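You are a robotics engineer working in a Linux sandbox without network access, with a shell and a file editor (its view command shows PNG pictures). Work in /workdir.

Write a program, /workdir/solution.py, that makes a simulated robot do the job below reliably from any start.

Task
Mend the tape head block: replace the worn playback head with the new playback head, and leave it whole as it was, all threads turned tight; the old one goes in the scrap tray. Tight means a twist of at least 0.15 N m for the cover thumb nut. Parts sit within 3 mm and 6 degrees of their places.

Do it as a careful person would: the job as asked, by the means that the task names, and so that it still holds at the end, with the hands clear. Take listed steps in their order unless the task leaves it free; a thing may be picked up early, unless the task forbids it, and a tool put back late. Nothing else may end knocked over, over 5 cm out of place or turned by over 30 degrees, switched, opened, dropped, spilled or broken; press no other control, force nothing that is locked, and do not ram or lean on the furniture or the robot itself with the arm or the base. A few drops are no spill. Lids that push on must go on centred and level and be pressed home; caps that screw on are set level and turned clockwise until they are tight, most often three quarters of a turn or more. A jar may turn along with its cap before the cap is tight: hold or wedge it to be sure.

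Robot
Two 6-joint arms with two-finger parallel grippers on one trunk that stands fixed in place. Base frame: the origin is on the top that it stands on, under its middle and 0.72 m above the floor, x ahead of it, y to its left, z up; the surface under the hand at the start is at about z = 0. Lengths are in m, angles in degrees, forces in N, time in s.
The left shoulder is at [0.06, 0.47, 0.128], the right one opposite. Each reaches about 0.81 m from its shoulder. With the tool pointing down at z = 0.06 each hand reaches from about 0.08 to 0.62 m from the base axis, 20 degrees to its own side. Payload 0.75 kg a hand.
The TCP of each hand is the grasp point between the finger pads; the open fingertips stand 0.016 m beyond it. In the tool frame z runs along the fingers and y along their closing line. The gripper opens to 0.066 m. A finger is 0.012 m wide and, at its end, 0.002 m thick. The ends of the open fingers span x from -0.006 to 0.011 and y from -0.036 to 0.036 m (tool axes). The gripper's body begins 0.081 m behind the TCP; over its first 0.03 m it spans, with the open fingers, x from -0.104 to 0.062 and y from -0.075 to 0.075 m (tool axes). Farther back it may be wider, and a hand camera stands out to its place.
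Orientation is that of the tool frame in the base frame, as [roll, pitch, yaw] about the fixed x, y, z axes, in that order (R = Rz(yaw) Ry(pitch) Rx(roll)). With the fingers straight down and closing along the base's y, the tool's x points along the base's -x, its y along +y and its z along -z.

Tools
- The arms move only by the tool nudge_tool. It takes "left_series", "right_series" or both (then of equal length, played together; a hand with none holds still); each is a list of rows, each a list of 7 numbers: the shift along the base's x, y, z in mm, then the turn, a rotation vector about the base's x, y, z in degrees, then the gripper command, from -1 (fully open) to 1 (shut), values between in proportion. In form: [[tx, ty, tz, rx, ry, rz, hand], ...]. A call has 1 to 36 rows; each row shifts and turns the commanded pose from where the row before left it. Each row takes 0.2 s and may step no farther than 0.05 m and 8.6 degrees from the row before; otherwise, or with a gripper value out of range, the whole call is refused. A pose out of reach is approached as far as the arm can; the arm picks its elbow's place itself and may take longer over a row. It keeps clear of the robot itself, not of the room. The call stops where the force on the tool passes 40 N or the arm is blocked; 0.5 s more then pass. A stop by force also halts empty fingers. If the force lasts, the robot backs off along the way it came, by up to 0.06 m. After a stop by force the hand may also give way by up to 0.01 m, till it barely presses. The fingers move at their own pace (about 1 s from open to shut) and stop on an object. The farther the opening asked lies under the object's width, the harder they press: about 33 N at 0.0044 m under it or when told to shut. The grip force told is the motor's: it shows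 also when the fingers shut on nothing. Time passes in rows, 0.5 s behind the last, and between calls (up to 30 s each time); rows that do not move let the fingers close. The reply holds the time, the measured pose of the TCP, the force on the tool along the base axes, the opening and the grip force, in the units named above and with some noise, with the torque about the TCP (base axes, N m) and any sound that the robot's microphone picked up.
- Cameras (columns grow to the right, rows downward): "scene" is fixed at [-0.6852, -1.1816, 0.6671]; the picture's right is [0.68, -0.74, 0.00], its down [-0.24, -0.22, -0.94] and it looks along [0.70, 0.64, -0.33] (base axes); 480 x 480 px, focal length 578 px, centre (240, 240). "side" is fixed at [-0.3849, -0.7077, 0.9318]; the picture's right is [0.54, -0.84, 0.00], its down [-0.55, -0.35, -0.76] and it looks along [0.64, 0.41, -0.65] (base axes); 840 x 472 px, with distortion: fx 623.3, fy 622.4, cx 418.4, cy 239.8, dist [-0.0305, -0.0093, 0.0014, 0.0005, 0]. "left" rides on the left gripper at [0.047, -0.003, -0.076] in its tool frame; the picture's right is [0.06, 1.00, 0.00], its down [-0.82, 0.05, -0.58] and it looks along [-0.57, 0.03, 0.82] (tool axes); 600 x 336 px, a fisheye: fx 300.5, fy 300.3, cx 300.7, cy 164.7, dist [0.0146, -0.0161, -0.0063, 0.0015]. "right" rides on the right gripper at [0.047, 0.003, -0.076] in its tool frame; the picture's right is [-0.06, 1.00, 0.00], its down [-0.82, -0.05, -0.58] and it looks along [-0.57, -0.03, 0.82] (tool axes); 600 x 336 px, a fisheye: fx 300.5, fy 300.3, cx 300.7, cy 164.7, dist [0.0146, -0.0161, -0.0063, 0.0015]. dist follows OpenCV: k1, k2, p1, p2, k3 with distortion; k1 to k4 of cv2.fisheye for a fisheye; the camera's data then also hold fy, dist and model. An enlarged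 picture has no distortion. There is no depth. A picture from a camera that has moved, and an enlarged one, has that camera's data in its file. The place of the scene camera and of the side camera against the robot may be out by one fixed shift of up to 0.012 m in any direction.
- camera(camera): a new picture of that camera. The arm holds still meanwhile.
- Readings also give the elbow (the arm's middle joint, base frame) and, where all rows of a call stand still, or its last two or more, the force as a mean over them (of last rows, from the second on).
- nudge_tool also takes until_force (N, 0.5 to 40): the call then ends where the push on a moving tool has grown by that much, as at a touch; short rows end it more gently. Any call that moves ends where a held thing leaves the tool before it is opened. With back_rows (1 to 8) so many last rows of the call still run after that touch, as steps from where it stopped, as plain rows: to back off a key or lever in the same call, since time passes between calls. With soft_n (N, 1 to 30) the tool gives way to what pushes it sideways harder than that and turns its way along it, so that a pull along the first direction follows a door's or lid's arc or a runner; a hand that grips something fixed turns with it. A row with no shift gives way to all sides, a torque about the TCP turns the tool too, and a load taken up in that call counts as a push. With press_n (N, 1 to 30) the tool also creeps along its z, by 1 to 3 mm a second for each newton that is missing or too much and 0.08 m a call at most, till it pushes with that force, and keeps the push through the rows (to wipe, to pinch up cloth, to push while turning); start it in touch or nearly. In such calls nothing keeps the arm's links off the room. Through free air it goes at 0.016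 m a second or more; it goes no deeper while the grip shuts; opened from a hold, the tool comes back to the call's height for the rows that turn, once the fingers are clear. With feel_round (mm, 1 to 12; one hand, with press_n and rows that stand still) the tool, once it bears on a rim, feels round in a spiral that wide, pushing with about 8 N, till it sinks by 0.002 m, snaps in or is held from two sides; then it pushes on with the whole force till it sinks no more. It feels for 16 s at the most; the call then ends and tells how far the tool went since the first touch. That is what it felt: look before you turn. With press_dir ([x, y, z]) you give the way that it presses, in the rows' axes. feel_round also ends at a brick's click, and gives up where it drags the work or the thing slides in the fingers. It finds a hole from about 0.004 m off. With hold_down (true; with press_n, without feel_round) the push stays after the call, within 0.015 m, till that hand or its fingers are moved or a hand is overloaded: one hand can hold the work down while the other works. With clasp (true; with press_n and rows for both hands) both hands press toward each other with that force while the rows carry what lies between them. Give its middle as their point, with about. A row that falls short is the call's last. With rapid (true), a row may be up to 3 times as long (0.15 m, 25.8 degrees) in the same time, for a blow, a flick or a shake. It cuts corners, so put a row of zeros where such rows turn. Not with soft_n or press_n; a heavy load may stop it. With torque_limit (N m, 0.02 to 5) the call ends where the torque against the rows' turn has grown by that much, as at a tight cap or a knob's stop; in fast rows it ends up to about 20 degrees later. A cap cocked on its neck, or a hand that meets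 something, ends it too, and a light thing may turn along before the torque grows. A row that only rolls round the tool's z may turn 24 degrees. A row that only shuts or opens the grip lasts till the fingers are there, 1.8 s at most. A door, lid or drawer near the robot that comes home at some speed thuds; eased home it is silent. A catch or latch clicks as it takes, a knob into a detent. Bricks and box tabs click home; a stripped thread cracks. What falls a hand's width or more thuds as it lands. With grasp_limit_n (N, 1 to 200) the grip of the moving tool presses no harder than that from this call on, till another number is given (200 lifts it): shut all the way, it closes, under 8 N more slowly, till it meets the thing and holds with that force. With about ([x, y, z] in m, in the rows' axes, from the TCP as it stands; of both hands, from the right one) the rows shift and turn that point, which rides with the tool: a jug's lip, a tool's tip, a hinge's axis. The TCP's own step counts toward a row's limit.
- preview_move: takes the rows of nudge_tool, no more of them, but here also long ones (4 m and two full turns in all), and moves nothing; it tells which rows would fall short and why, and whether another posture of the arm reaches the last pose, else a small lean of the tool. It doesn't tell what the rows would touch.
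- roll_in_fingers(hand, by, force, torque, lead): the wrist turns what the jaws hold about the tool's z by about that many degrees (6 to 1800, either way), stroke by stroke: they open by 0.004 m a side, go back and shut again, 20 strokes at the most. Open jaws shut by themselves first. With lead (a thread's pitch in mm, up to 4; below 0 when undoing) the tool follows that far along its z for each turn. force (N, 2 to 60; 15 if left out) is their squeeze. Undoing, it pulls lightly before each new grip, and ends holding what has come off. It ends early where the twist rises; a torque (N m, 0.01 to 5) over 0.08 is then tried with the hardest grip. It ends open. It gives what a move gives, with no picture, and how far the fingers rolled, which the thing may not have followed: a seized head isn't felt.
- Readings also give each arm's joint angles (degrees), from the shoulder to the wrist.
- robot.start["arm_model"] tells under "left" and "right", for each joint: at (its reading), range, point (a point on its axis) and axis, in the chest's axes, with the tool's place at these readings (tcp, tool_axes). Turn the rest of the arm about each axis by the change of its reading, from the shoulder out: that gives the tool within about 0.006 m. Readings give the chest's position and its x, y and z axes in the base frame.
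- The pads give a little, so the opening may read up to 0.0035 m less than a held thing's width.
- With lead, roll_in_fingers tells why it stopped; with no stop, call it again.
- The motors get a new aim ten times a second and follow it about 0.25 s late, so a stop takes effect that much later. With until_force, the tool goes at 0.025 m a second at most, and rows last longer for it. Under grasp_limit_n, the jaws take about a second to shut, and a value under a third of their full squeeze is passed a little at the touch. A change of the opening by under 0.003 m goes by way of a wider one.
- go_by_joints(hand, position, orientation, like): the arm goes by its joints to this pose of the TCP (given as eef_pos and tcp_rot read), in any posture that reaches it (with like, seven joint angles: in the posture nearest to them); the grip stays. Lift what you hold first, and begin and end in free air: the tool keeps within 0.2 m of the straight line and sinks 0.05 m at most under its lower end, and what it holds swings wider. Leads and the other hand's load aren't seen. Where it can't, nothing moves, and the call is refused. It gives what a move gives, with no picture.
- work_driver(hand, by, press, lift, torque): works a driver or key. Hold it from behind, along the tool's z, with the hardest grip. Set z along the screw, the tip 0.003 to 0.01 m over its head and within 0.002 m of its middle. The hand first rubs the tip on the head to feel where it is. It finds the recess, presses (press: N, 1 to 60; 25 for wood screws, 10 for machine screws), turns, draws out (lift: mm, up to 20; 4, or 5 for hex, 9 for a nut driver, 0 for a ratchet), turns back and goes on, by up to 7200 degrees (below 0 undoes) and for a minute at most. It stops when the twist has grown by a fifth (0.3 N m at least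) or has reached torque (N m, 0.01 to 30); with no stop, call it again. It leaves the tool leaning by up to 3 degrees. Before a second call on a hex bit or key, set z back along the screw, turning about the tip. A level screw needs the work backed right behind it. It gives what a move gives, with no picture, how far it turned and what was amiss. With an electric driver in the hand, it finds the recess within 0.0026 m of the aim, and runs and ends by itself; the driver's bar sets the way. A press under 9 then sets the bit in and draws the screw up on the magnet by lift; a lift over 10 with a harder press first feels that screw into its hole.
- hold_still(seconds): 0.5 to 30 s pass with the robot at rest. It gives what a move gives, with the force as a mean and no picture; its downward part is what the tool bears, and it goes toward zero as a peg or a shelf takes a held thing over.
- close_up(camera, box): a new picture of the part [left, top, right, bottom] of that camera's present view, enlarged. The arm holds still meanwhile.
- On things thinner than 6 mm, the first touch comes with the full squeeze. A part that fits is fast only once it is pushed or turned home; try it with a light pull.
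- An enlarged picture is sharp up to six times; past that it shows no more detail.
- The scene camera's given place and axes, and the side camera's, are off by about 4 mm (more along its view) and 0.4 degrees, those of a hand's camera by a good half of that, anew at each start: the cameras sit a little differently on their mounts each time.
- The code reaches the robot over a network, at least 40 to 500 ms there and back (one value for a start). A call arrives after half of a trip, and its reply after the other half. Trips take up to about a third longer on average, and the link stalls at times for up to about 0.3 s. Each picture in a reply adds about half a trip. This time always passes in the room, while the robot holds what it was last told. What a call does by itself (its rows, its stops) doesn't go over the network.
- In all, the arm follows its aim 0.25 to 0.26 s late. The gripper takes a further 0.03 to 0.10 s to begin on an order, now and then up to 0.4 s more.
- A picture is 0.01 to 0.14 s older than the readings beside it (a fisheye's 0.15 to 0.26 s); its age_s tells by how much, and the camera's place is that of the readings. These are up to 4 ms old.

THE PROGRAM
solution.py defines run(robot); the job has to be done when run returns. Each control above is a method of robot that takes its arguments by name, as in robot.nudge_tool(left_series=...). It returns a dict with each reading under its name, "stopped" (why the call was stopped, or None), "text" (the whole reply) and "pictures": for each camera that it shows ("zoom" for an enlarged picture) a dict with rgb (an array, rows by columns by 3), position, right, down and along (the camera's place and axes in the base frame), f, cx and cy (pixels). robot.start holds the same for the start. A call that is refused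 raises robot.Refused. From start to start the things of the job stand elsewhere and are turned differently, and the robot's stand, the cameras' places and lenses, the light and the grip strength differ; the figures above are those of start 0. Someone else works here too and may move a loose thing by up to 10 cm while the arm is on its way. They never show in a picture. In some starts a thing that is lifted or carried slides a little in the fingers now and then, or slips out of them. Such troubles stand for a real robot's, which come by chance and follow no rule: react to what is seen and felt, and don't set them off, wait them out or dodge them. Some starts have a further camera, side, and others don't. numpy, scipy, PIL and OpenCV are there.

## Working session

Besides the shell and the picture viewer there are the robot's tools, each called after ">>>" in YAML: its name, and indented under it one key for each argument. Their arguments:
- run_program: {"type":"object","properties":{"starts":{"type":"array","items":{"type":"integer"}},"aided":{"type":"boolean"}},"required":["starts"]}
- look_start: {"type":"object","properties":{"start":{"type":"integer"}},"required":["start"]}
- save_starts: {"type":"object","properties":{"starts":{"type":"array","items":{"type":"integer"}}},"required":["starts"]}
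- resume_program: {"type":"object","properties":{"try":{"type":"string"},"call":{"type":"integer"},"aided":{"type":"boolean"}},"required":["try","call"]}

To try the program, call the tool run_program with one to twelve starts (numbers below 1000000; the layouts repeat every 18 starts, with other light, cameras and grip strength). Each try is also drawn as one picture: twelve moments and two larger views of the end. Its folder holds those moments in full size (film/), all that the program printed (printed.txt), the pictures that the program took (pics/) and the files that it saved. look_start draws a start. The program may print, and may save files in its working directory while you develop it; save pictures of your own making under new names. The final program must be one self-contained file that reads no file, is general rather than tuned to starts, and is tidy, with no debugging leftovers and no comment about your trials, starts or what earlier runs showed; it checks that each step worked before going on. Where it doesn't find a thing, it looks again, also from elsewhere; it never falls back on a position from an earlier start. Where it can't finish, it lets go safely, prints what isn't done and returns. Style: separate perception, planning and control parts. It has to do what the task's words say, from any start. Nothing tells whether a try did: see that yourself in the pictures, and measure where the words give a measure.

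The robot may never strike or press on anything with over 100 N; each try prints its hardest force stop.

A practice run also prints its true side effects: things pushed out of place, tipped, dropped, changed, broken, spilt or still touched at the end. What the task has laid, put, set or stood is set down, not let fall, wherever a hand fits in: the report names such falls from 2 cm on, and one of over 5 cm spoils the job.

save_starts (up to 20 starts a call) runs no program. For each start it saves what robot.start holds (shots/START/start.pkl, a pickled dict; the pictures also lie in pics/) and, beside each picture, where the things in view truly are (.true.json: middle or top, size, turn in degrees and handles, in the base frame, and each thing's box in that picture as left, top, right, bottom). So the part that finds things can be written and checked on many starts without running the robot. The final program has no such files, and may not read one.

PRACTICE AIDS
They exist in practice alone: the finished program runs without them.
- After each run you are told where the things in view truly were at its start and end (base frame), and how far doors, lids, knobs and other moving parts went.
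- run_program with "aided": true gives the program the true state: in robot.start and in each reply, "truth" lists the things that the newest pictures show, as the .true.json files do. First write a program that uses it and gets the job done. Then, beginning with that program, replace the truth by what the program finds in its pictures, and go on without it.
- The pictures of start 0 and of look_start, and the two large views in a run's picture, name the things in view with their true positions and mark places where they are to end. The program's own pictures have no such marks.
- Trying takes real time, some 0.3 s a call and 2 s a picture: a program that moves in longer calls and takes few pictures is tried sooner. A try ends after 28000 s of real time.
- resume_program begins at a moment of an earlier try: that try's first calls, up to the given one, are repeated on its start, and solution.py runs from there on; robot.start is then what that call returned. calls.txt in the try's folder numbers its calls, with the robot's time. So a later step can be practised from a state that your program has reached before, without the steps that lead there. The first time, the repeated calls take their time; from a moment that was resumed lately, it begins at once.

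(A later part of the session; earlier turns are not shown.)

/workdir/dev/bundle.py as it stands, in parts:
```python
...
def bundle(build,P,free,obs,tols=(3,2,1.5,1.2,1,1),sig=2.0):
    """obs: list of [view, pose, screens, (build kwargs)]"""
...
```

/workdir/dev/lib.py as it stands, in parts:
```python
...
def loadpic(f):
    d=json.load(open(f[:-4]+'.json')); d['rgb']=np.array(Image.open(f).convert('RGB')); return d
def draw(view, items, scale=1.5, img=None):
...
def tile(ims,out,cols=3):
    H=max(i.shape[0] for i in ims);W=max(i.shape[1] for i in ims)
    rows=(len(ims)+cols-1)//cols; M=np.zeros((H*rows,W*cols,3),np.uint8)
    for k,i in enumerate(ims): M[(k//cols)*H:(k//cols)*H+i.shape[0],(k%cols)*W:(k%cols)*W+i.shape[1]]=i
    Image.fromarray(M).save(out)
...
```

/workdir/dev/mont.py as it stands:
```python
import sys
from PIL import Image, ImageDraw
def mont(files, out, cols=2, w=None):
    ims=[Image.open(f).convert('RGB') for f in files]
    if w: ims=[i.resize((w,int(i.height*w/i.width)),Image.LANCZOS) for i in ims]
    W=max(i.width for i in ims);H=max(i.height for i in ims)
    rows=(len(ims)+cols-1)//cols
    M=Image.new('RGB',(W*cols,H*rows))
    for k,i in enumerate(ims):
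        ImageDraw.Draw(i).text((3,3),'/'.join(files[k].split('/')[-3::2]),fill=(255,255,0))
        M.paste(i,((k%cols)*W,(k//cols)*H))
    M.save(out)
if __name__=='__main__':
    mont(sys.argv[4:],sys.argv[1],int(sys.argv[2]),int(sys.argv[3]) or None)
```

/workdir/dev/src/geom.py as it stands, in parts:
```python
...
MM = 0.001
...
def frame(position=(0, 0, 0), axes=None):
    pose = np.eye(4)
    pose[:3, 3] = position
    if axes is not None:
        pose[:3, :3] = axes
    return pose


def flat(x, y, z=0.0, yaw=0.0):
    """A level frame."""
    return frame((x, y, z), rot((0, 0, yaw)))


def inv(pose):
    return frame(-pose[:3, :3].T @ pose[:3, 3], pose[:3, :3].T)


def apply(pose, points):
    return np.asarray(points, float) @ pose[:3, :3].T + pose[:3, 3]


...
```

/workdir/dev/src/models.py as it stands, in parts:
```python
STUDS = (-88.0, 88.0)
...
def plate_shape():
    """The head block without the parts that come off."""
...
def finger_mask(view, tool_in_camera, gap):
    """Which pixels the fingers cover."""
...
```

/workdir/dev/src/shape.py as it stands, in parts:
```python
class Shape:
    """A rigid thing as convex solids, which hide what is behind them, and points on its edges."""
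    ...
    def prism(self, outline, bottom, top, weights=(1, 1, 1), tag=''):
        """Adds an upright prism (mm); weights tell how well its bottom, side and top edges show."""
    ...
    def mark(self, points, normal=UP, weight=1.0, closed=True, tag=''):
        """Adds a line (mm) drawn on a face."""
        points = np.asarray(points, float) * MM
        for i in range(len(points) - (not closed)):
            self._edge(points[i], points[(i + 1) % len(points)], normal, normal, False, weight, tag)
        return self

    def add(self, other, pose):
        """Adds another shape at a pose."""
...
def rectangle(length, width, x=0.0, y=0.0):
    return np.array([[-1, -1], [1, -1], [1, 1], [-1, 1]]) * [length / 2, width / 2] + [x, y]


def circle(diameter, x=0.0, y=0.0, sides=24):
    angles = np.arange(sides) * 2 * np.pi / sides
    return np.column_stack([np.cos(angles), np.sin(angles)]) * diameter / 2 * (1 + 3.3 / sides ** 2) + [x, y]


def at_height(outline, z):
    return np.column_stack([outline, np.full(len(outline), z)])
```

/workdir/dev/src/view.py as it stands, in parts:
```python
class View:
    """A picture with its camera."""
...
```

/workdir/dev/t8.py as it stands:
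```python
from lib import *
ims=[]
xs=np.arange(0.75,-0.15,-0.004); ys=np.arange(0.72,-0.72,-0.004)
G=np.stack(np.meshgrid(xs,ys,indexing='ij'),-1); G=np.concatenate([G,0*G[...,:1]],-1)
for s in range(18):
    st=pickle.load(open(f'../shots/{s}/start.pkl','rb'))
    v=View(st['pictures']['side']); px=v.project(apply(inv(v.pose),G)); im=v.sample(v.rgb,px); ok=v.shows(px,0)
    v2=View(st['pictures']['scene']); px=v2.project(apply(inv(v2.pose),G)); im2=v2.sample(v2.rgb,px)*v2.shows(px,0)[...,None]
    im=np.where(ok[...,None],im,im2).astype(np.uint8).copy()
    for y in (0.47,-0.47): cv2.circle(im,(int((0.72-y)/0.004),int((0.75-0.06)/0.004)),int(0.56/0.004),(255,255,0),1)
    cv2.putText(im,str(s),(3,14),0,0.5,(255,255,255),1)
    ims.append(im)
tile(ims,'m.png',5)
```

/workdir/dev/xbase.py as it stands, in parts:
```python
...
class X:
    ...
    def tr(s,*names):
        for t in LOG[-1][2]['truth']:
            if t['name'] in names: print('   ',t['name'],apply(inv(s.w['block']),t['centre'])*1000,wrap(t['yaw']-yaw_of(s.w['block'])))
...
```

View /tmp/m1.png

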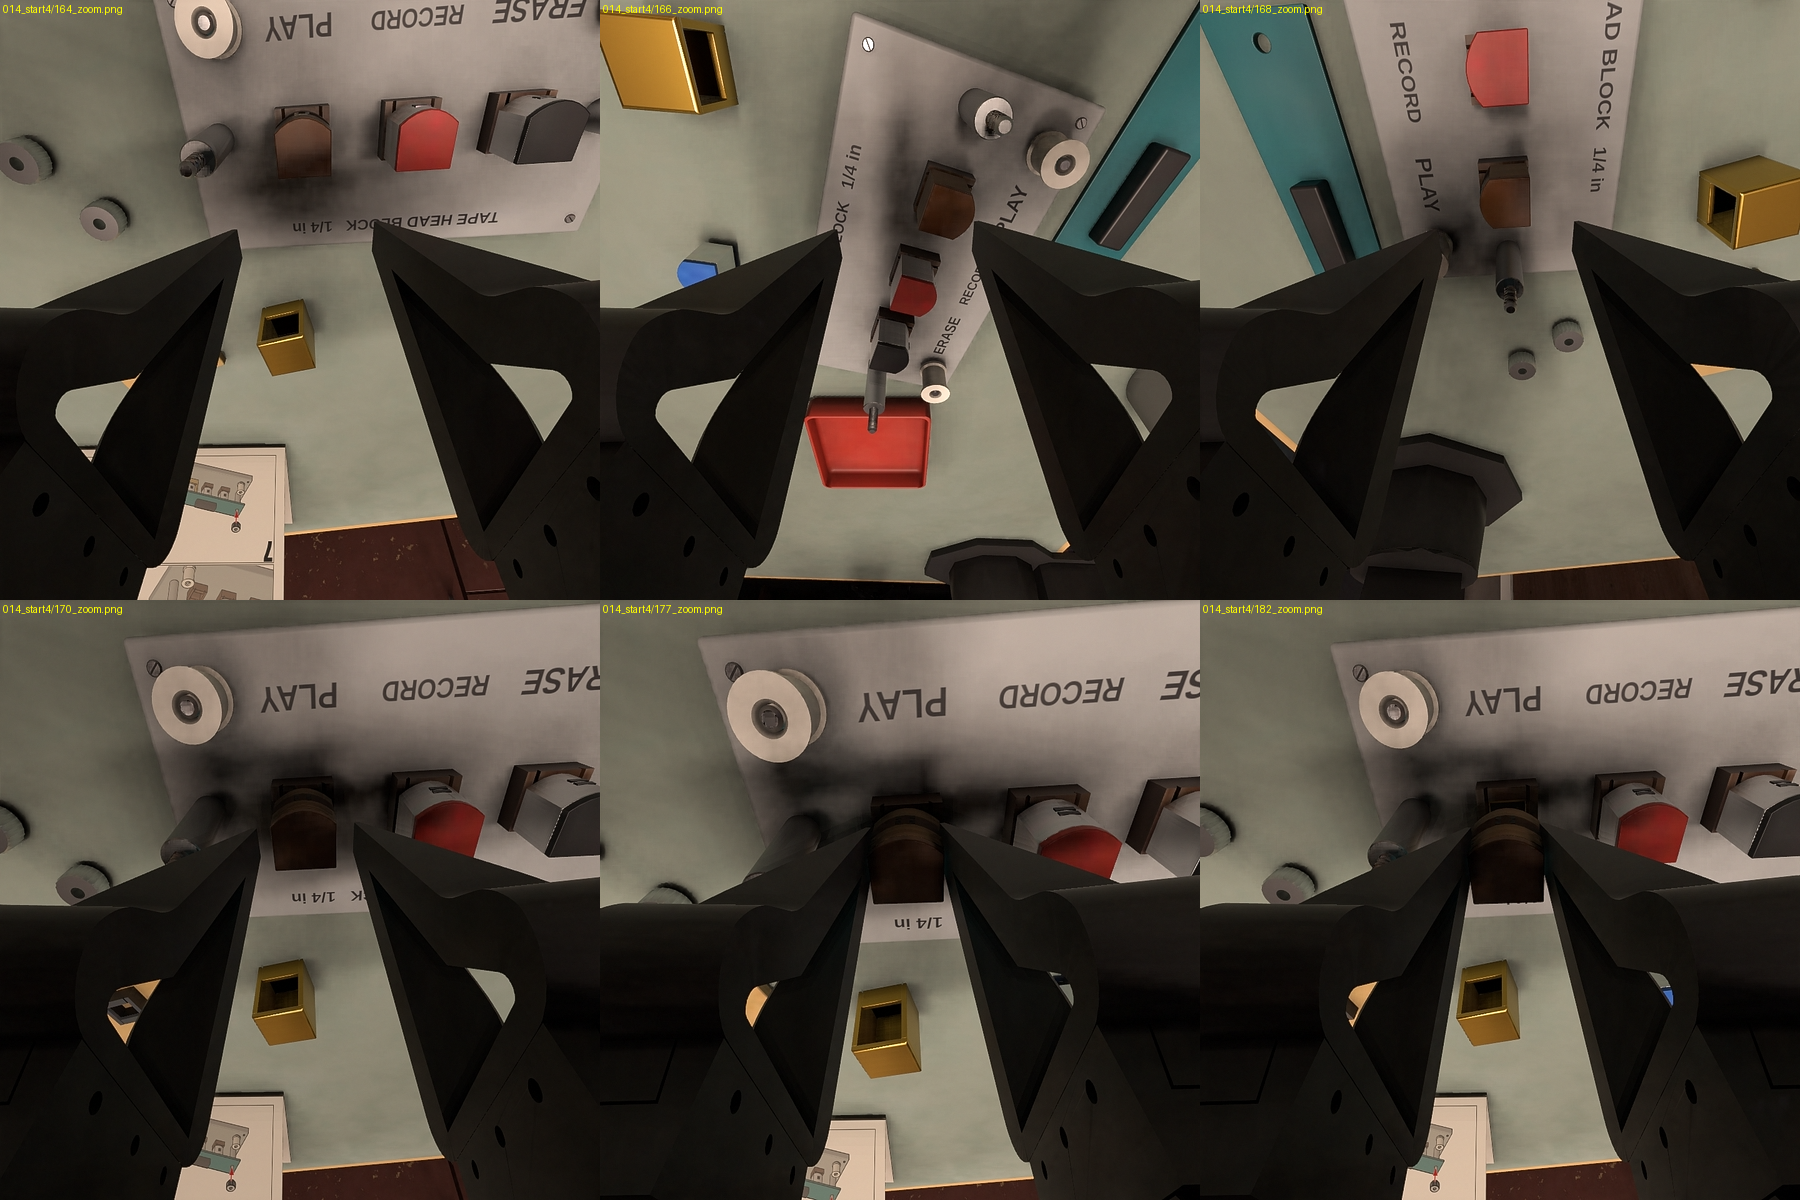

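```bash
cd /workdir; F=$(for s in 3 9 16; do ls runs/004_start$s/pics/*zoom.png | tail -4; done); python dev/mont.py /tmp/m3.png 4 340 $F
```

```text
(no output)
```

View /tmp/m3.png

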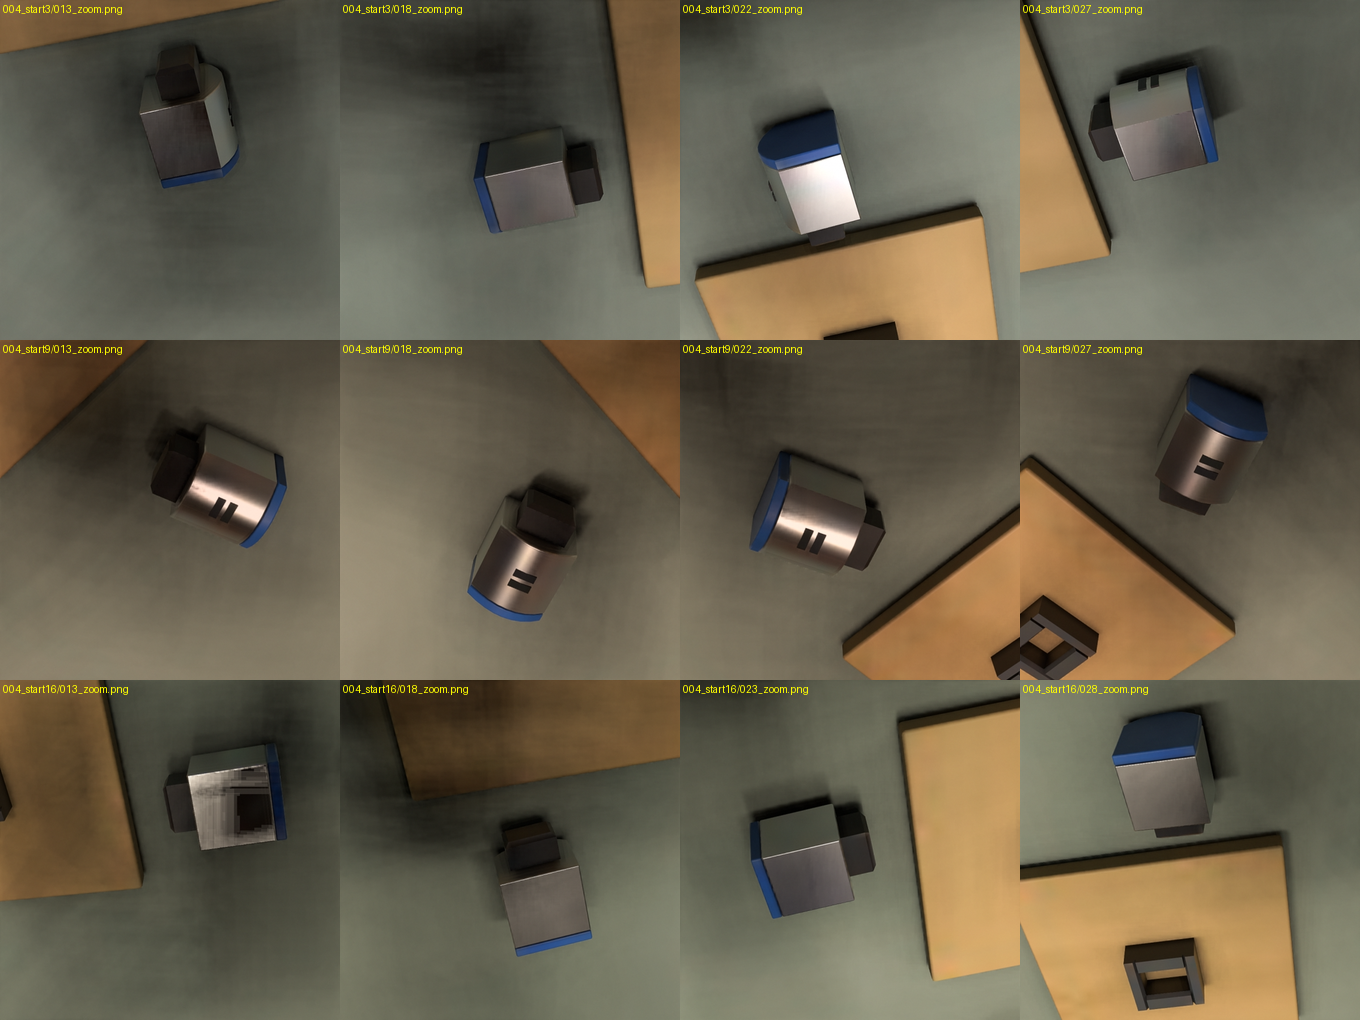

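```bash
cd /workdir/dev; cat > m1.py <<'E'
from bundle import *
def dee(P,g=0):
    w,c,f,b=P['hw']+g,P['hc'],P['hf']+g,P['hb']+g
    s=f-c; R=(w*w+s*s)/(2*s); a=np.arcsin(w/R); t=np.linspace(-a,a,9)
    return np.vstack([np.column_stack([R*np.sin(t),R-f-R*np.cos(t)]),[[w,b],[-w,b]]])
def head(P):
    S=Shape(1.5).prism(rectangle(P['pw'],P['pw']),P['p0'],P['b0'],(0.5,1,0),'plug')
    S.prism(dee(P),P['b0'],P['c0'],(1,1,0),'body'); S.prism(dee(P,P['cg']),P['c0'],P['c1'],(1,1,1),'cap')
    return S
def block(P,worn=1):
    S=plate_shape()
    for x in (-48,0,48):
        S.prism(rectangle(P['sx'],P['sy'],x),17,P['sz'],(0.5,0.5,1),'socket')
        if x<48 or worn: S.add(head(P),frame((x*MM,0,0.019)))
        else: S.mark(at_height(rectangle(P['ih'],P['ih'],x),P['sz']),tag='mouth')
    for x in STUDS:
        S.prism(circle(P['sd'],x,0,12),58,P['st'],(0,0.5,0.5),'stud'); S.mark(at_height(circle(P['pd'],x,0),P['pt']),tag='posttop')
    return S
P=dict(hw=11,hc=7,hf=11,hb=11,pw=12,p0=0.5,b0=7,c0=29,c1=32,cg=0.2,sx=24,sy=24,sz=26,ih=15,sd=6,st=74,pd=14,pt=58)
fits=pickle.load(open('../runs/014_start4/fits.pkl','rb')); files=sorted(glob.glob('../runs/014_start4/pics/*.png'))
files=files[-len(fits):]; print(len(files),files[0])
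def V(k):
    v=View(loadpic(files[k])); v.blocked=finger_mask(v,inv(fits[k]['mount']),fits[k]['gap']); return v
if __name__=='__main__':
    obs=[[V(k),fits[k]['fit'],(),(int(k<17),)] for k in (10,11,12,13,18,19,20,21)]
    P=bundle(block,P,'hw hc hf hb c1 sx sy sz ih sd st pd pt'.split(),obs,sig=1.5)
    tile([draw(o[0],[(block(P,*o[3]),o[1],(0,255,0))],1.3)[:450] for o in obs[:2]+obs[4:]],'/tmp/m1.png',2)
E
python m1.py
```

```text
26 ../runs/014_start4/pics/131_zoom.png
support 0.74 hw=10.63(0.04) hc=5.80(0.10) hf=10.55(0.09) hb=10.77(0.08) c1=31.90(0.13) sx=24.13(0.13) sy=24.10(0.12) sz=26.55(0.19) ih=13.83(0.27) sd=5.91(0.23) st=72.84(0.47) pd=13.29(0.15) pt=58.18(0.26)
plate top: n=931 tr=0.81 rms=0.33; screw: n=110 tr=0.68 rms=0.55; guide top: n=184 tr=0.95 rms=0.25; guide hole: n=96 tr=0.88 rms=0.42; post side: n=308 tr=0.64 rms=0.46; socket bottom: n=326 tr=0.93 rms=0.17; socket side: n=212 tr=0.85 rms=0.34; socket top: n=555 tr=0.59 rms=0.50; body side: n=708 tr=0.53 rms=0.63; cap bottom: n=348 tr=0.72 rms=0.57; cap side: n=92 tr=0.61 rms=0.53; cap top: n=848 tr=0.81 rms=0.36; stud side: n=355 tr=0.49 rms=0.63; stud top: n=99 tr=0.48 rms=0.63; posttop: n=188 tr=0.77 rms=0.40; mouth: n=96 tr=0.58 rms=0.58
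```

View /tmp/m1.png

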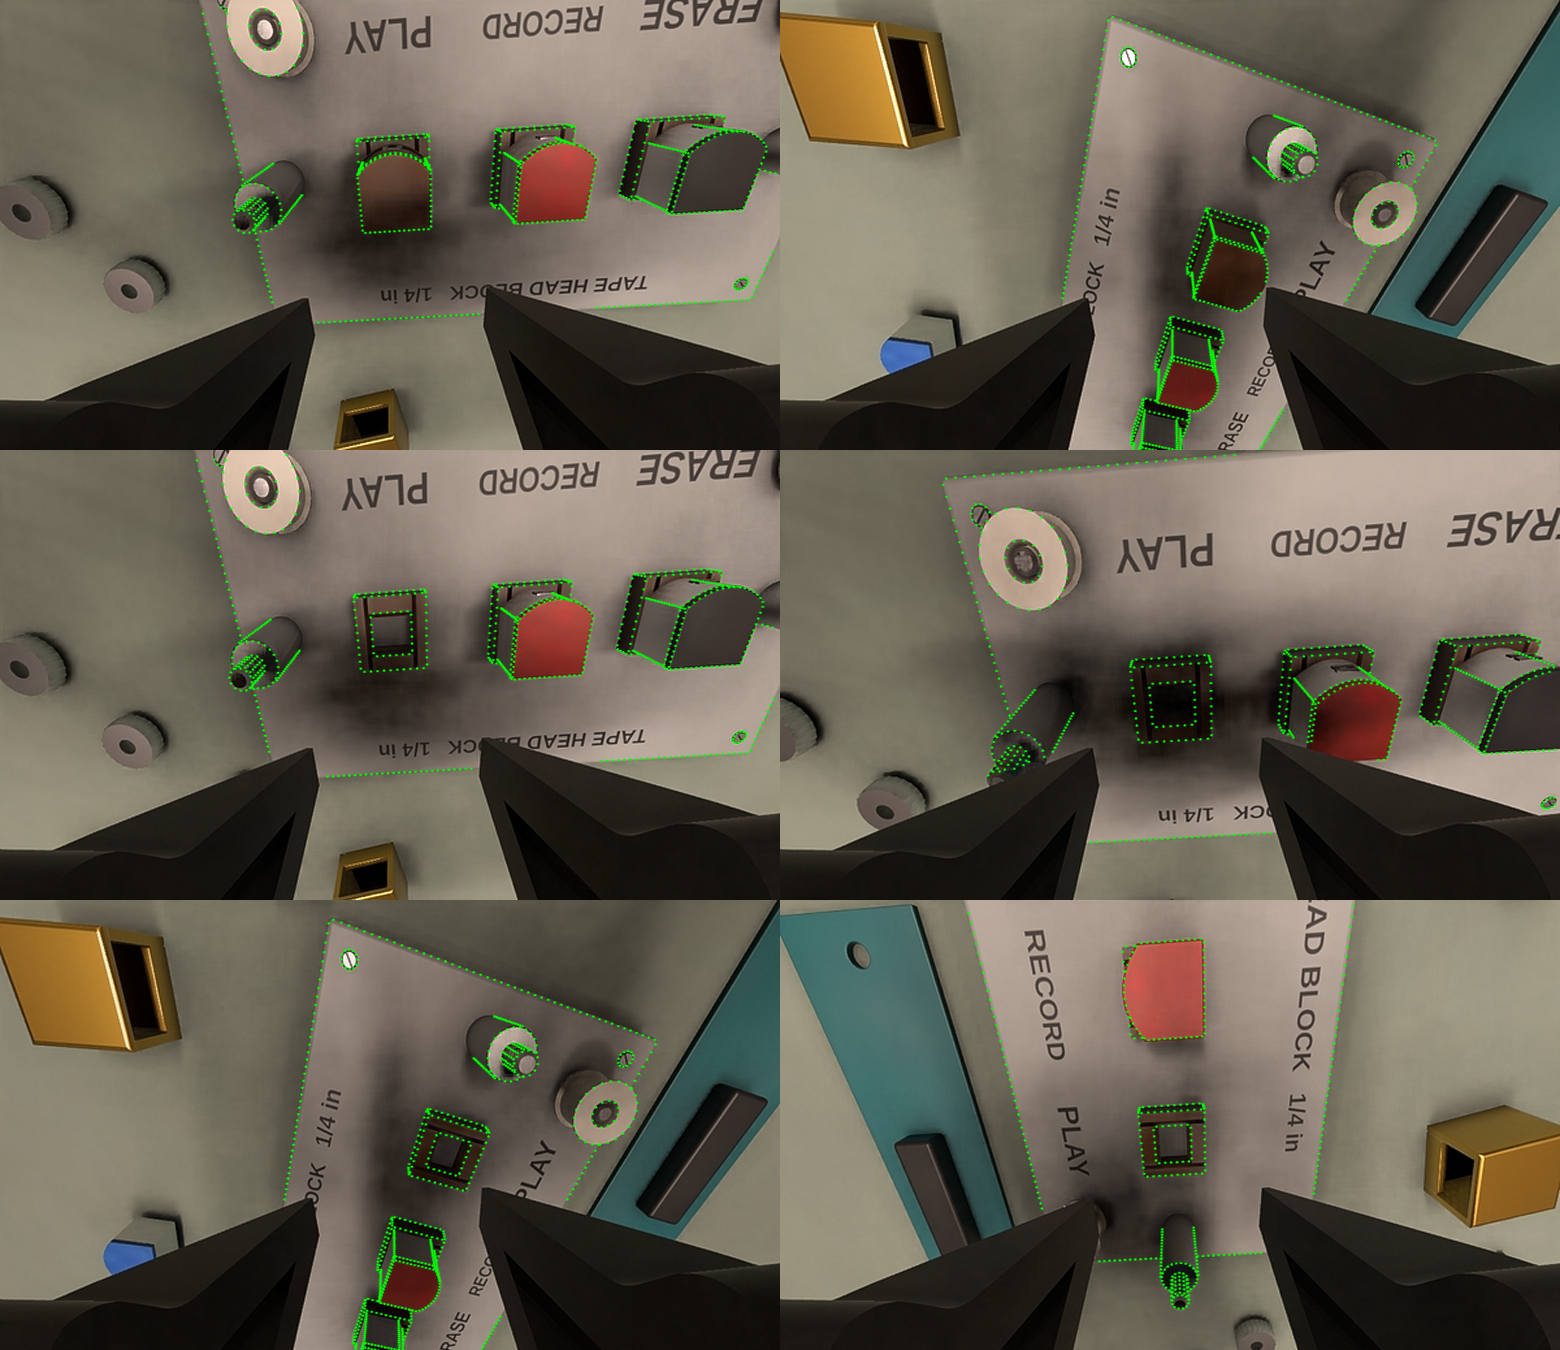

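```bash
cd /workdir; for d in runs/004_start* runs/005_start*; do echo $d; stat -c '%y %n' $d/solution.py $d/log.pkl $d/printed.txt $d/pics/000_left.png $d/pics/01[0-3]*.png $d/film.png | cut -c12-23,36-; done; tail -3 runs/004_start3/calls.txt; cat runs/004_start3/printed.txt | cut -c1-200 | tail -22
```

```text
runs/004_start11
16:36:05.337 runs/004_start11/solution.py
16:36:41.491 runs/004_start11/log.pkl
16:36:39.023 runs/004_start11/printed.txt
00:00:00.000 runs/004_start11/pics/000_left.png
00:00:00.000 runs/004_start11/pics/012_right.png
00:00:00.000 runs/004_start11/pics/013_zoom.png
00:00:00.000 runs/004_start11/film.png
runs/004_start16
16:36:06.345 runs/004_start16/solution.py
16:36:43.523 runs/004_start16/log.pkl
16:36:41.179 runs/004_start16/printed.txt
00:00:00.000 runs/004_start16/pics/000_left.png
00:00:00.000 runs/004_start16/pics/012_right.png
00:00:00.000 runs/004_start16/pics/013_zoom.png
00:00:00.000 runs/004_start16/film.png
runs/004_start3
16:36:03.872 runs/004_start3/solution.py
16:36:35.199 runs/004_start3/log.pkl
16:36:32.935 runs/004_start3/printed.txt
00:00:00.000 runs/004_start3/pics/000_left.png
00:00:00.000 runs/004_start3/pics/012_right.png
00:00:00.000 runs/004_start3/pics/013_zoom.png
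00:00:00.000 runs/004_start3/film.png
runs/004_start4
16:36:05.459 runs/004_start4/solution.py
16:36:43.447 runs/004_start4/log.pkl
16:36:40.936 runs/004_start4/printed.txt
00:00:00.000 runs/004_start4/pics/000_left.png
00:00:00.000 runs/004_start4/pics/013_right.png
00:00:00.000 runs/004_start4/film.png
runs/004_start9
16:36:32.484 runs/004_start9/solution.py
16:37:00.749 runs/004_start9/log.pkl
16:36:58.816 runs/004_start9/printed.txt
00:00:00.000 runs/004_start9/pics/000_left.png
00:00:00.000 runs/004_start9/pics/012_left.png
00:00:00.000 runs/004_start9/pics/013_zoom.png
00:00:00.000 runs/004_start9/film.png
runs/005_start4
16:38:07.115 runs/005_start4/solution.py
16:39:15.899 runs/005_start4/log.pkl
16:39:15.895 runs/005_start4/printed.txt
00:00:00.000 runs/005_start4/pics/000_left.png
00:00:00.000 runs/005_start4/pics/012_right.png
00:00:00.000 runs/005_start4/pics/013_zoom.png
00:00:00.000 runs/005_start4/film.png
runs/005_start8
16:38:06.883 runs/005_start8/solution.py
16:39:13.295 runs/005_start8/log.pkl
16:39:13.291 runs/005_start8/printed.txt
00:00:00.000 runs/005_start8/pics/000_left.png
00:00:00.000 runs/005_start8/pics/012_right.png
00:00:00.000 runs/005_start8/pics/013_zoom.png
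00:00:00.000 runs/005_start8/film.png
21 28.3 s nudge_tool
22 28.3 s camera
23 28.4 s close_up
{'name': 'playback head', 'centre': [0.318, -0.365, 0.011], 'size': [0.022, 0.022, 0.032], 'yaw': 42.0, 'tilt': 90, 'foot_top_z': [0.0, 0.022]}
#9  t=14.1 p=[ 332.5 -323.3  106. ] e=[-4.9 -4.4  1. ] er=[-1.1  0.4 -0.1] F=[-5.6, -3.2, 0.5] T=[-0.05, 0.14, 0.0] gap=0.066 gf=0.0 q=[28.8, -3.8, 0.0, 118.5, -0.9, 66.1, 142.1] stop=None
#13  t=18.8 p=[ 271.1 -346.5  104.1] e=[-0.8 -0.9 -0.9] er=[-0.4  0.6 -0. ] F=[6.7, 2.6, 0.7] T=[-0.03, 0.17, 0.0] gap=0.066 gf=0.1 q=[30.3, -15.7, 0.0, 131.2, 0.0, 65.2, 53.2] stop=None
#17  t=23.5 p=[ 296.2 -410.8  104.4] e=[-2.4  0.3 -0.6] er=[ 0.3  2.  -0.2] F=[6.4, 1.8, 0.3] T=[-0.06, 0.12, 0.0] gap=0.066 gf=0.2 q=[13.4, -15.1, 0.0, 130.6, 0.7, 66.5, -53.9] stop=None
#21  t=28.3 p=[ 356.9 -386.3  105.9] e=[-7.2 -1.9  0.9] er=[-0.7  1.6 -0. ] F=[-5.7, -1.6, -1.5] T=[0.03, 0.13, -0.08] gap=0.066 gf=0.0 q=[15.9, -3.4, 0.0, 118.1, -0.3, 66.9, -141.1] stop=None
```

```bash
cd /workdir/dev; cat > l1.py <<'E'
from lib import *
def truth(s):
    T={}
    for f in glob.glob(f'../shots/{s}/pics/*.true.json'):
        for t in json.load(open(f))['things']:
            T.setdefault(t['name'],t)
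    return T
if __name__=='__main__':
  for s in range(18):
    T=truth(s); b=T['head block plate']; B=flat(*b['centre'][:2],0,b['yaw'])
    def d(p): return '/'.join('%3d'%(1000*np.hypot(p[0]-0.06,p[1]-y)) for y in (0.47,-0.47))
    h=T['playback head']; tr=T['scrap tray']; bo=T['spare head board']; le=T['head block leaflet']
    st=pickle.load(open(f'../shots/{s}/start.pkl','rb'))
    print(s,'blk',b['centre'][:2],int(b['yaw']),'n-',d(apply(B,[-.088,0,0])),'c',d(b['centre']),'P',d(apply(B,[.048,0,0])),'n+',d(apply(B,[.088,0,0])),'tray',tr['centre'][:2],d(tr['centre']),'head',h['centre'],h['tilt'],d(h['centre']),'h-b %d'%(1000*np.hypot(*(np.array(h['centre'])-bo['centre'])[:2])),'side' in st['pictures'],[k for k in T if k not in ('head block plate','tape guide','hum shield','head cover','erase head','record head','playback head','cover thumb nut','worn playback head','scrap','scrap tray','head block leaflet','spare head board')])
E
python l1.py; python t8.py
```

```text
Traceback (most recent call last):
  File "/workdir/dev/l1.py", line 12, in <module>
    h=T['playback head']; tr=T['scrap tray']; bo=T['spare head board']; le=T['head block leaflet']
                             ~^^^^^^^^^^^^^^
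KeyError: 'scrap tray'
```

View /workdir/dev/m.png

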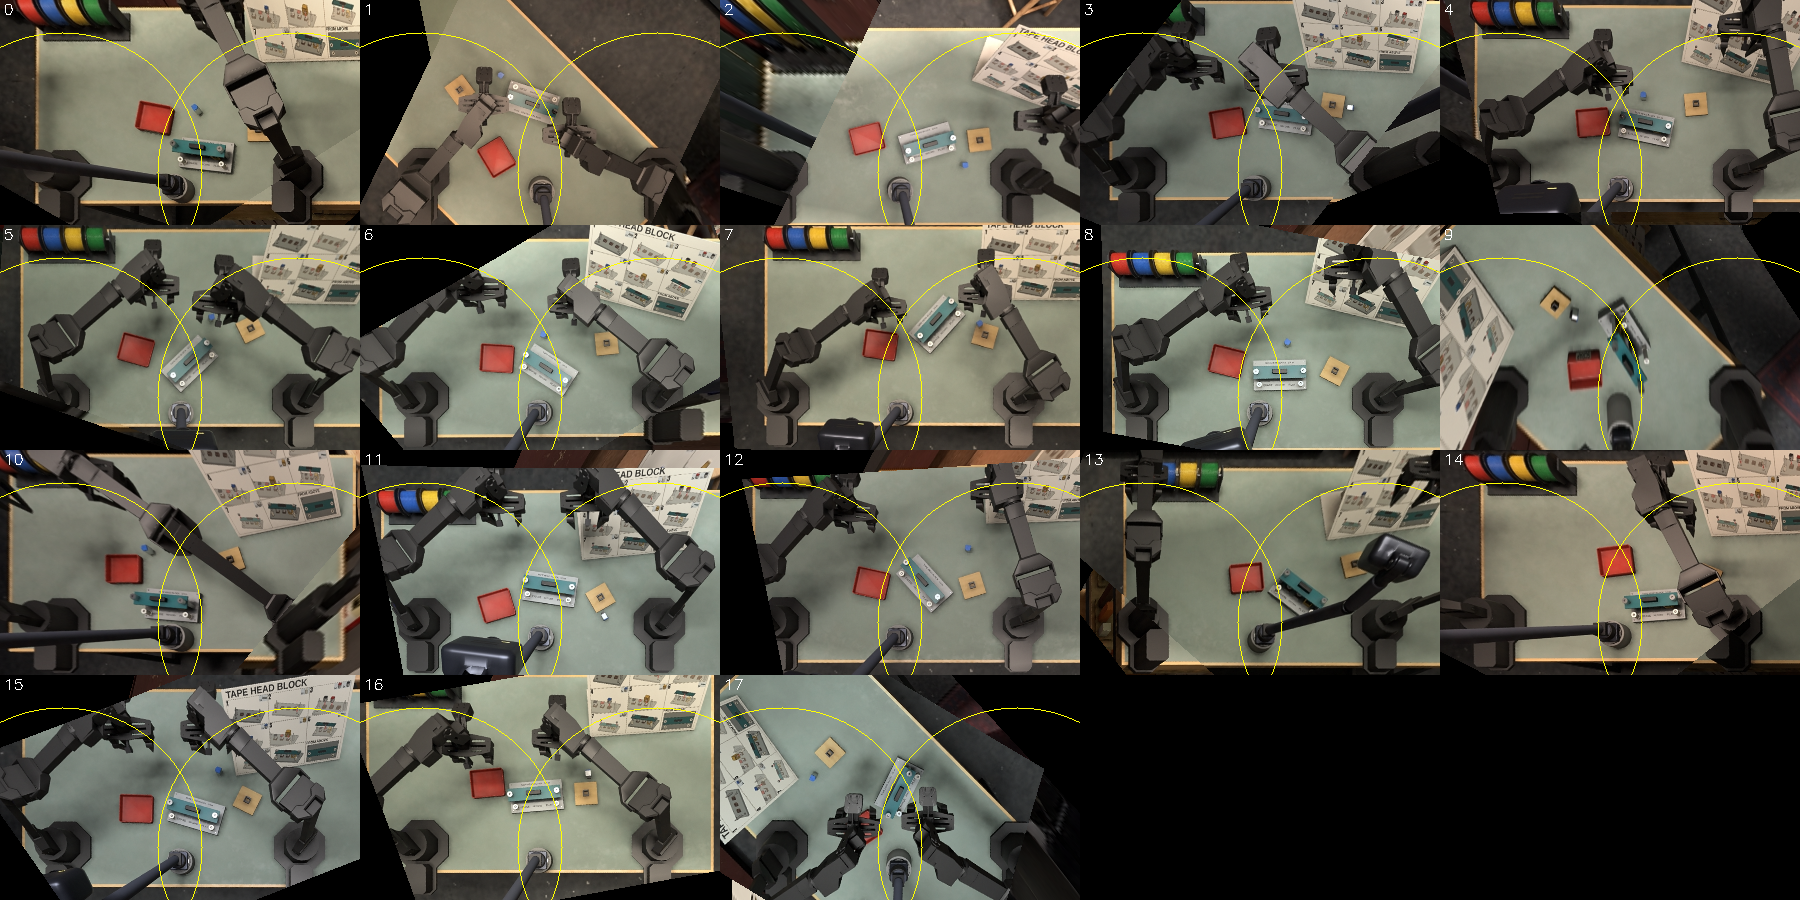

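```bash
cd /workdir/dev; sed -i "s/h=T\['playback head'\]; tr=T\['scrap tray'\]; bo=T\['spare head board'\]; le=T\['head block leaflet'\]/N=dict(centre=[9,9,9],tilt=-1); h=T.get('playback head',N); tr=T.get('scrap tray',N); bo=T.get('spare head board',N); le=T.get('head block leaflet',N)/" l1.py; python l1.py
```

```text
0 blk [0.138, -0.105] -97 n- 495/460 c 580/373 P 626/325 n+ 665/285 tray [9, 9] 12356/13023 head [0.318, -0.068, 0.016] 0 596/477 h-b 253 True []
1 blk [0.346, 0.04] 72 n- 575/498 c 516/584 P 488/631 n+ 466/671 tray [0.128, 0.177] 300/650 head [0.455, 0.161, 0.016] 0 501/744 h-b 174 True []
2 blk [0.186, -0.109] -74 n- 504/457 c 592/382 P 640/344 n+ 680/314 tray [0.204, 0.129] 370/616 head [0.099, -0.257, 0.016] 0 728/216 h-b 117 True []
3 blk [0.281, -0.115] -98 n- 549/499 c 625/418 P 667/374 n+ 703/339 tray [0.256, 0.117] 403/618 head [0.318, -0.365, 0.011] 90 873/278 h-b 68 True []
4 blk [0.248, -0.1] -102 n- 526/500 c 600/415 P 642/368 n+ 677/330 tray [0.266, 0.114] 411/619 head [0.371, -0.088, 0.016] 0 638/492 h-b 211 True []
5 blk [0.202, -0.034] -46 n- 448/505 c 523/458 P 566/438 n+ 602/424 tray [0.256, 0.179] 350/677 head [0.38, -0.121, 0.016] 0 672/473 h-b 162 True []
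6 blk [0.169, -0.035] -123 n- 458/532 c 516/448 P 551/403 n+ 582/366 tray [0.215, 0.17] 337/658 head [0.306, -0.018, 0.016] 0 546/514 h-b 249 True []
7 blk [0.353, -0.142] -42 n- 598/448 c 678/439 P 723/442 n+ 760/448 tray [0.269, 0.081] 441/589 head [0.347, -0.313, 0.025] 0 833/327 h-b 42 True []
8 blk [0.152, -0.078] -89 n- 468/488 c 555/402 P 603/356 n+ 642/318 tray [0.207, 0.132] 368/619 head [0.277, -0.108, 0.016] 0 617/422 h-b 218 True []
9 blk [0.32, -0.02] 32 n- 567/443 c 554/519 P 553/562 n+ 555/598 tray [0.172, 0.137] 351/617 head [0.388, 0.182, 0.011] 90 436/729 h-b 85 True []
10 blk [0.132, 0.027] -95 n- 364/590 c 448/502 P 495/454 n+ 534/414 tray [0.275, 0.22] 329/722 head [0.349, 0.122, 0.016] 0 452/658 h-b 325 True []
11 blk [0.197, -0.034] -99 n- 443/544 c 522/457 P 566/409 n+ 603/370 tray [0.13, 0.179] 299/652 head [0.09, -0.249, 0.011] 90 719/223 h-b 75 True []
12 blk [0.217, -0.097] -138 n- 554/485 c 588/404 P 611/361 n+ 632/327 tray [0.217, 0.114] 389/604 head [0.351, -0.269, 0.016] 0 794/353 h-b 143 True []
13 blk [0.175, -0.149] -127 n- 573/425 c 629/340 P 662/295 n+ 692/258 tray [9, 9] 12356/13023 head [0.181, -0.392, 0.016] 0 870/143 h-b 123 True ['tall diffuser block', 'short diffuser block']
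14 blk [0.118, -0.163] -86 n- 547/398 c 635/312 P 683/266 n+ 723/228 tray [0.293, 0.001] 523/525 head [0.311, -0.268, 0.016] 0 779/322 h-b 121 True []
15 blk [0.193, -0.057] -106 n- 469/521 c 543/433 P 585/385 n+ 621/345 tray [0.212, 0.181] 326/668 head [0.36, -0.146, 0.016] 0 685/441 h-b 160 True []
16 blk [0.256, 0.013] -85 n- 414/600 c 497/521 P 543/479 n+ 581/444 tray [0.307, 0.207] 360/720 head [0.343, -0.194, 0.011] 90 721/395 h-b 75 True []
17 blk [0.304, 0.001] -26 n- 460/535 c 528/530 P 567/533 n+ 601/539 tray [0.132, 0.147] 330/621 head [0.344, 0.34, 0.016] 0 312/858 h-b 111 True []
```

```bash
cd /workdir; python dev/mont.py /tmp/m1.png 3 600 shots/{4,1,9,17,7,13}/pics/000_right.png shots/{4,1,9}/pics/000_left.png
```

```text
(no output)
```

View /tmp/m1.png

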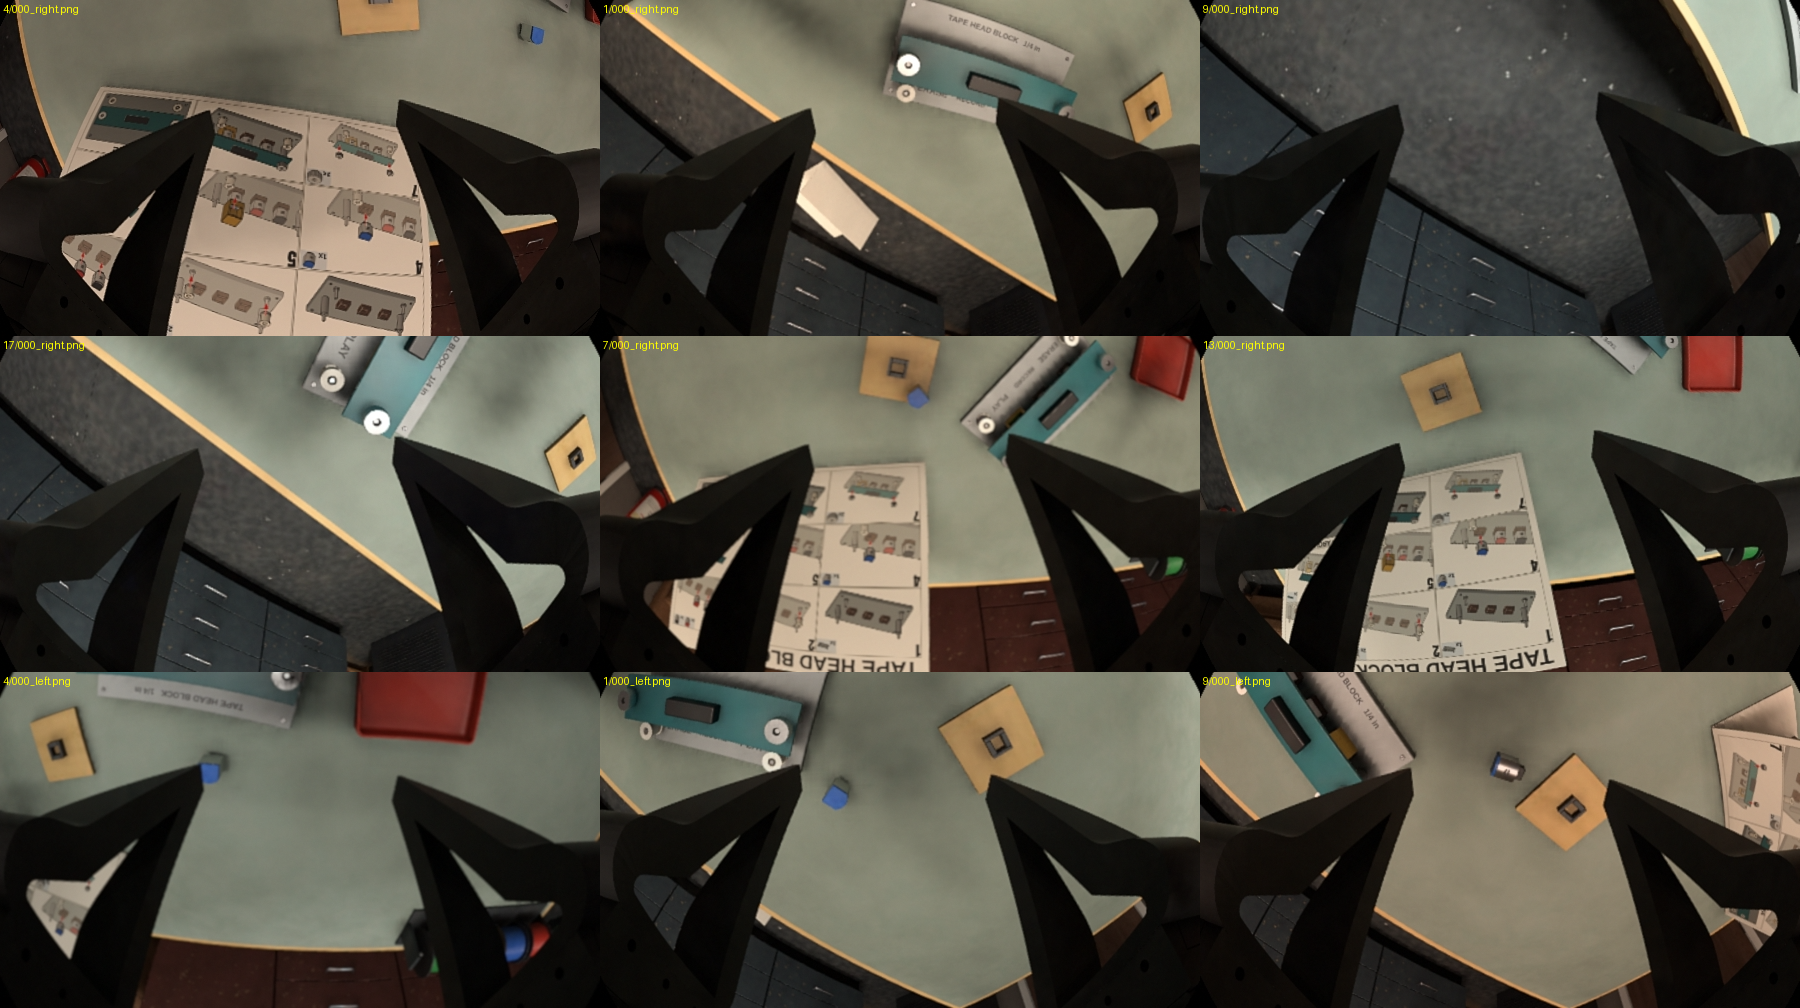

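```bash
cd /workdir; P=runs/014_start4/pics; python dev/mont.py /tmp/m1.png 3 600 $P/20{0,2,4,6}_zoom.png $(ls runs/013_start4/pics/*zoom.png | tail -5); python - <<'E'
import pickle,glob
f=pickle.load(open('/workdir/runs/013_start4/fits.pkl','rb')); print(len(f),len(glob.glob('/workdir/runs/013_start4/pics/*zoom.png')))
for e in f: print(e['n'],list(e['parts'].values()),'fit' in e,e['gap'])
E
```

```text
17 17
5 [1, 1, 1, 1] True 0.066
7 [1, 1, 1, 1] True 0.066
9 [1, 1, 1, 1] True 0.0358
15 [1, 1, 1, 1] True 0.0305
25 [1, 1, 1, 1] True 0.0298
35 [1, 1, 1, 1] True 0.0294
38 [1, 0, 1, 1] True 0.0205
44 [1, 0, 1, 1] False 0.0354
47 [1, 0, 1, 1] True 0.0354
53 [1, 0, 1, 1] True 0.0304
63 [1, 0, 1, 1] True 0.0296
73 [1, 0, 1, 1] True 0.0304
76 [0, 0, 1, 1] True 0.0206
82 [0, 0, 1, 1] False 0.0356
85 [0, 0, 1, 1] True 0.0356
88 [0, 0, 1, 1] False 0.0152
90 [0, 0, 1, 1] False 0.0152
```

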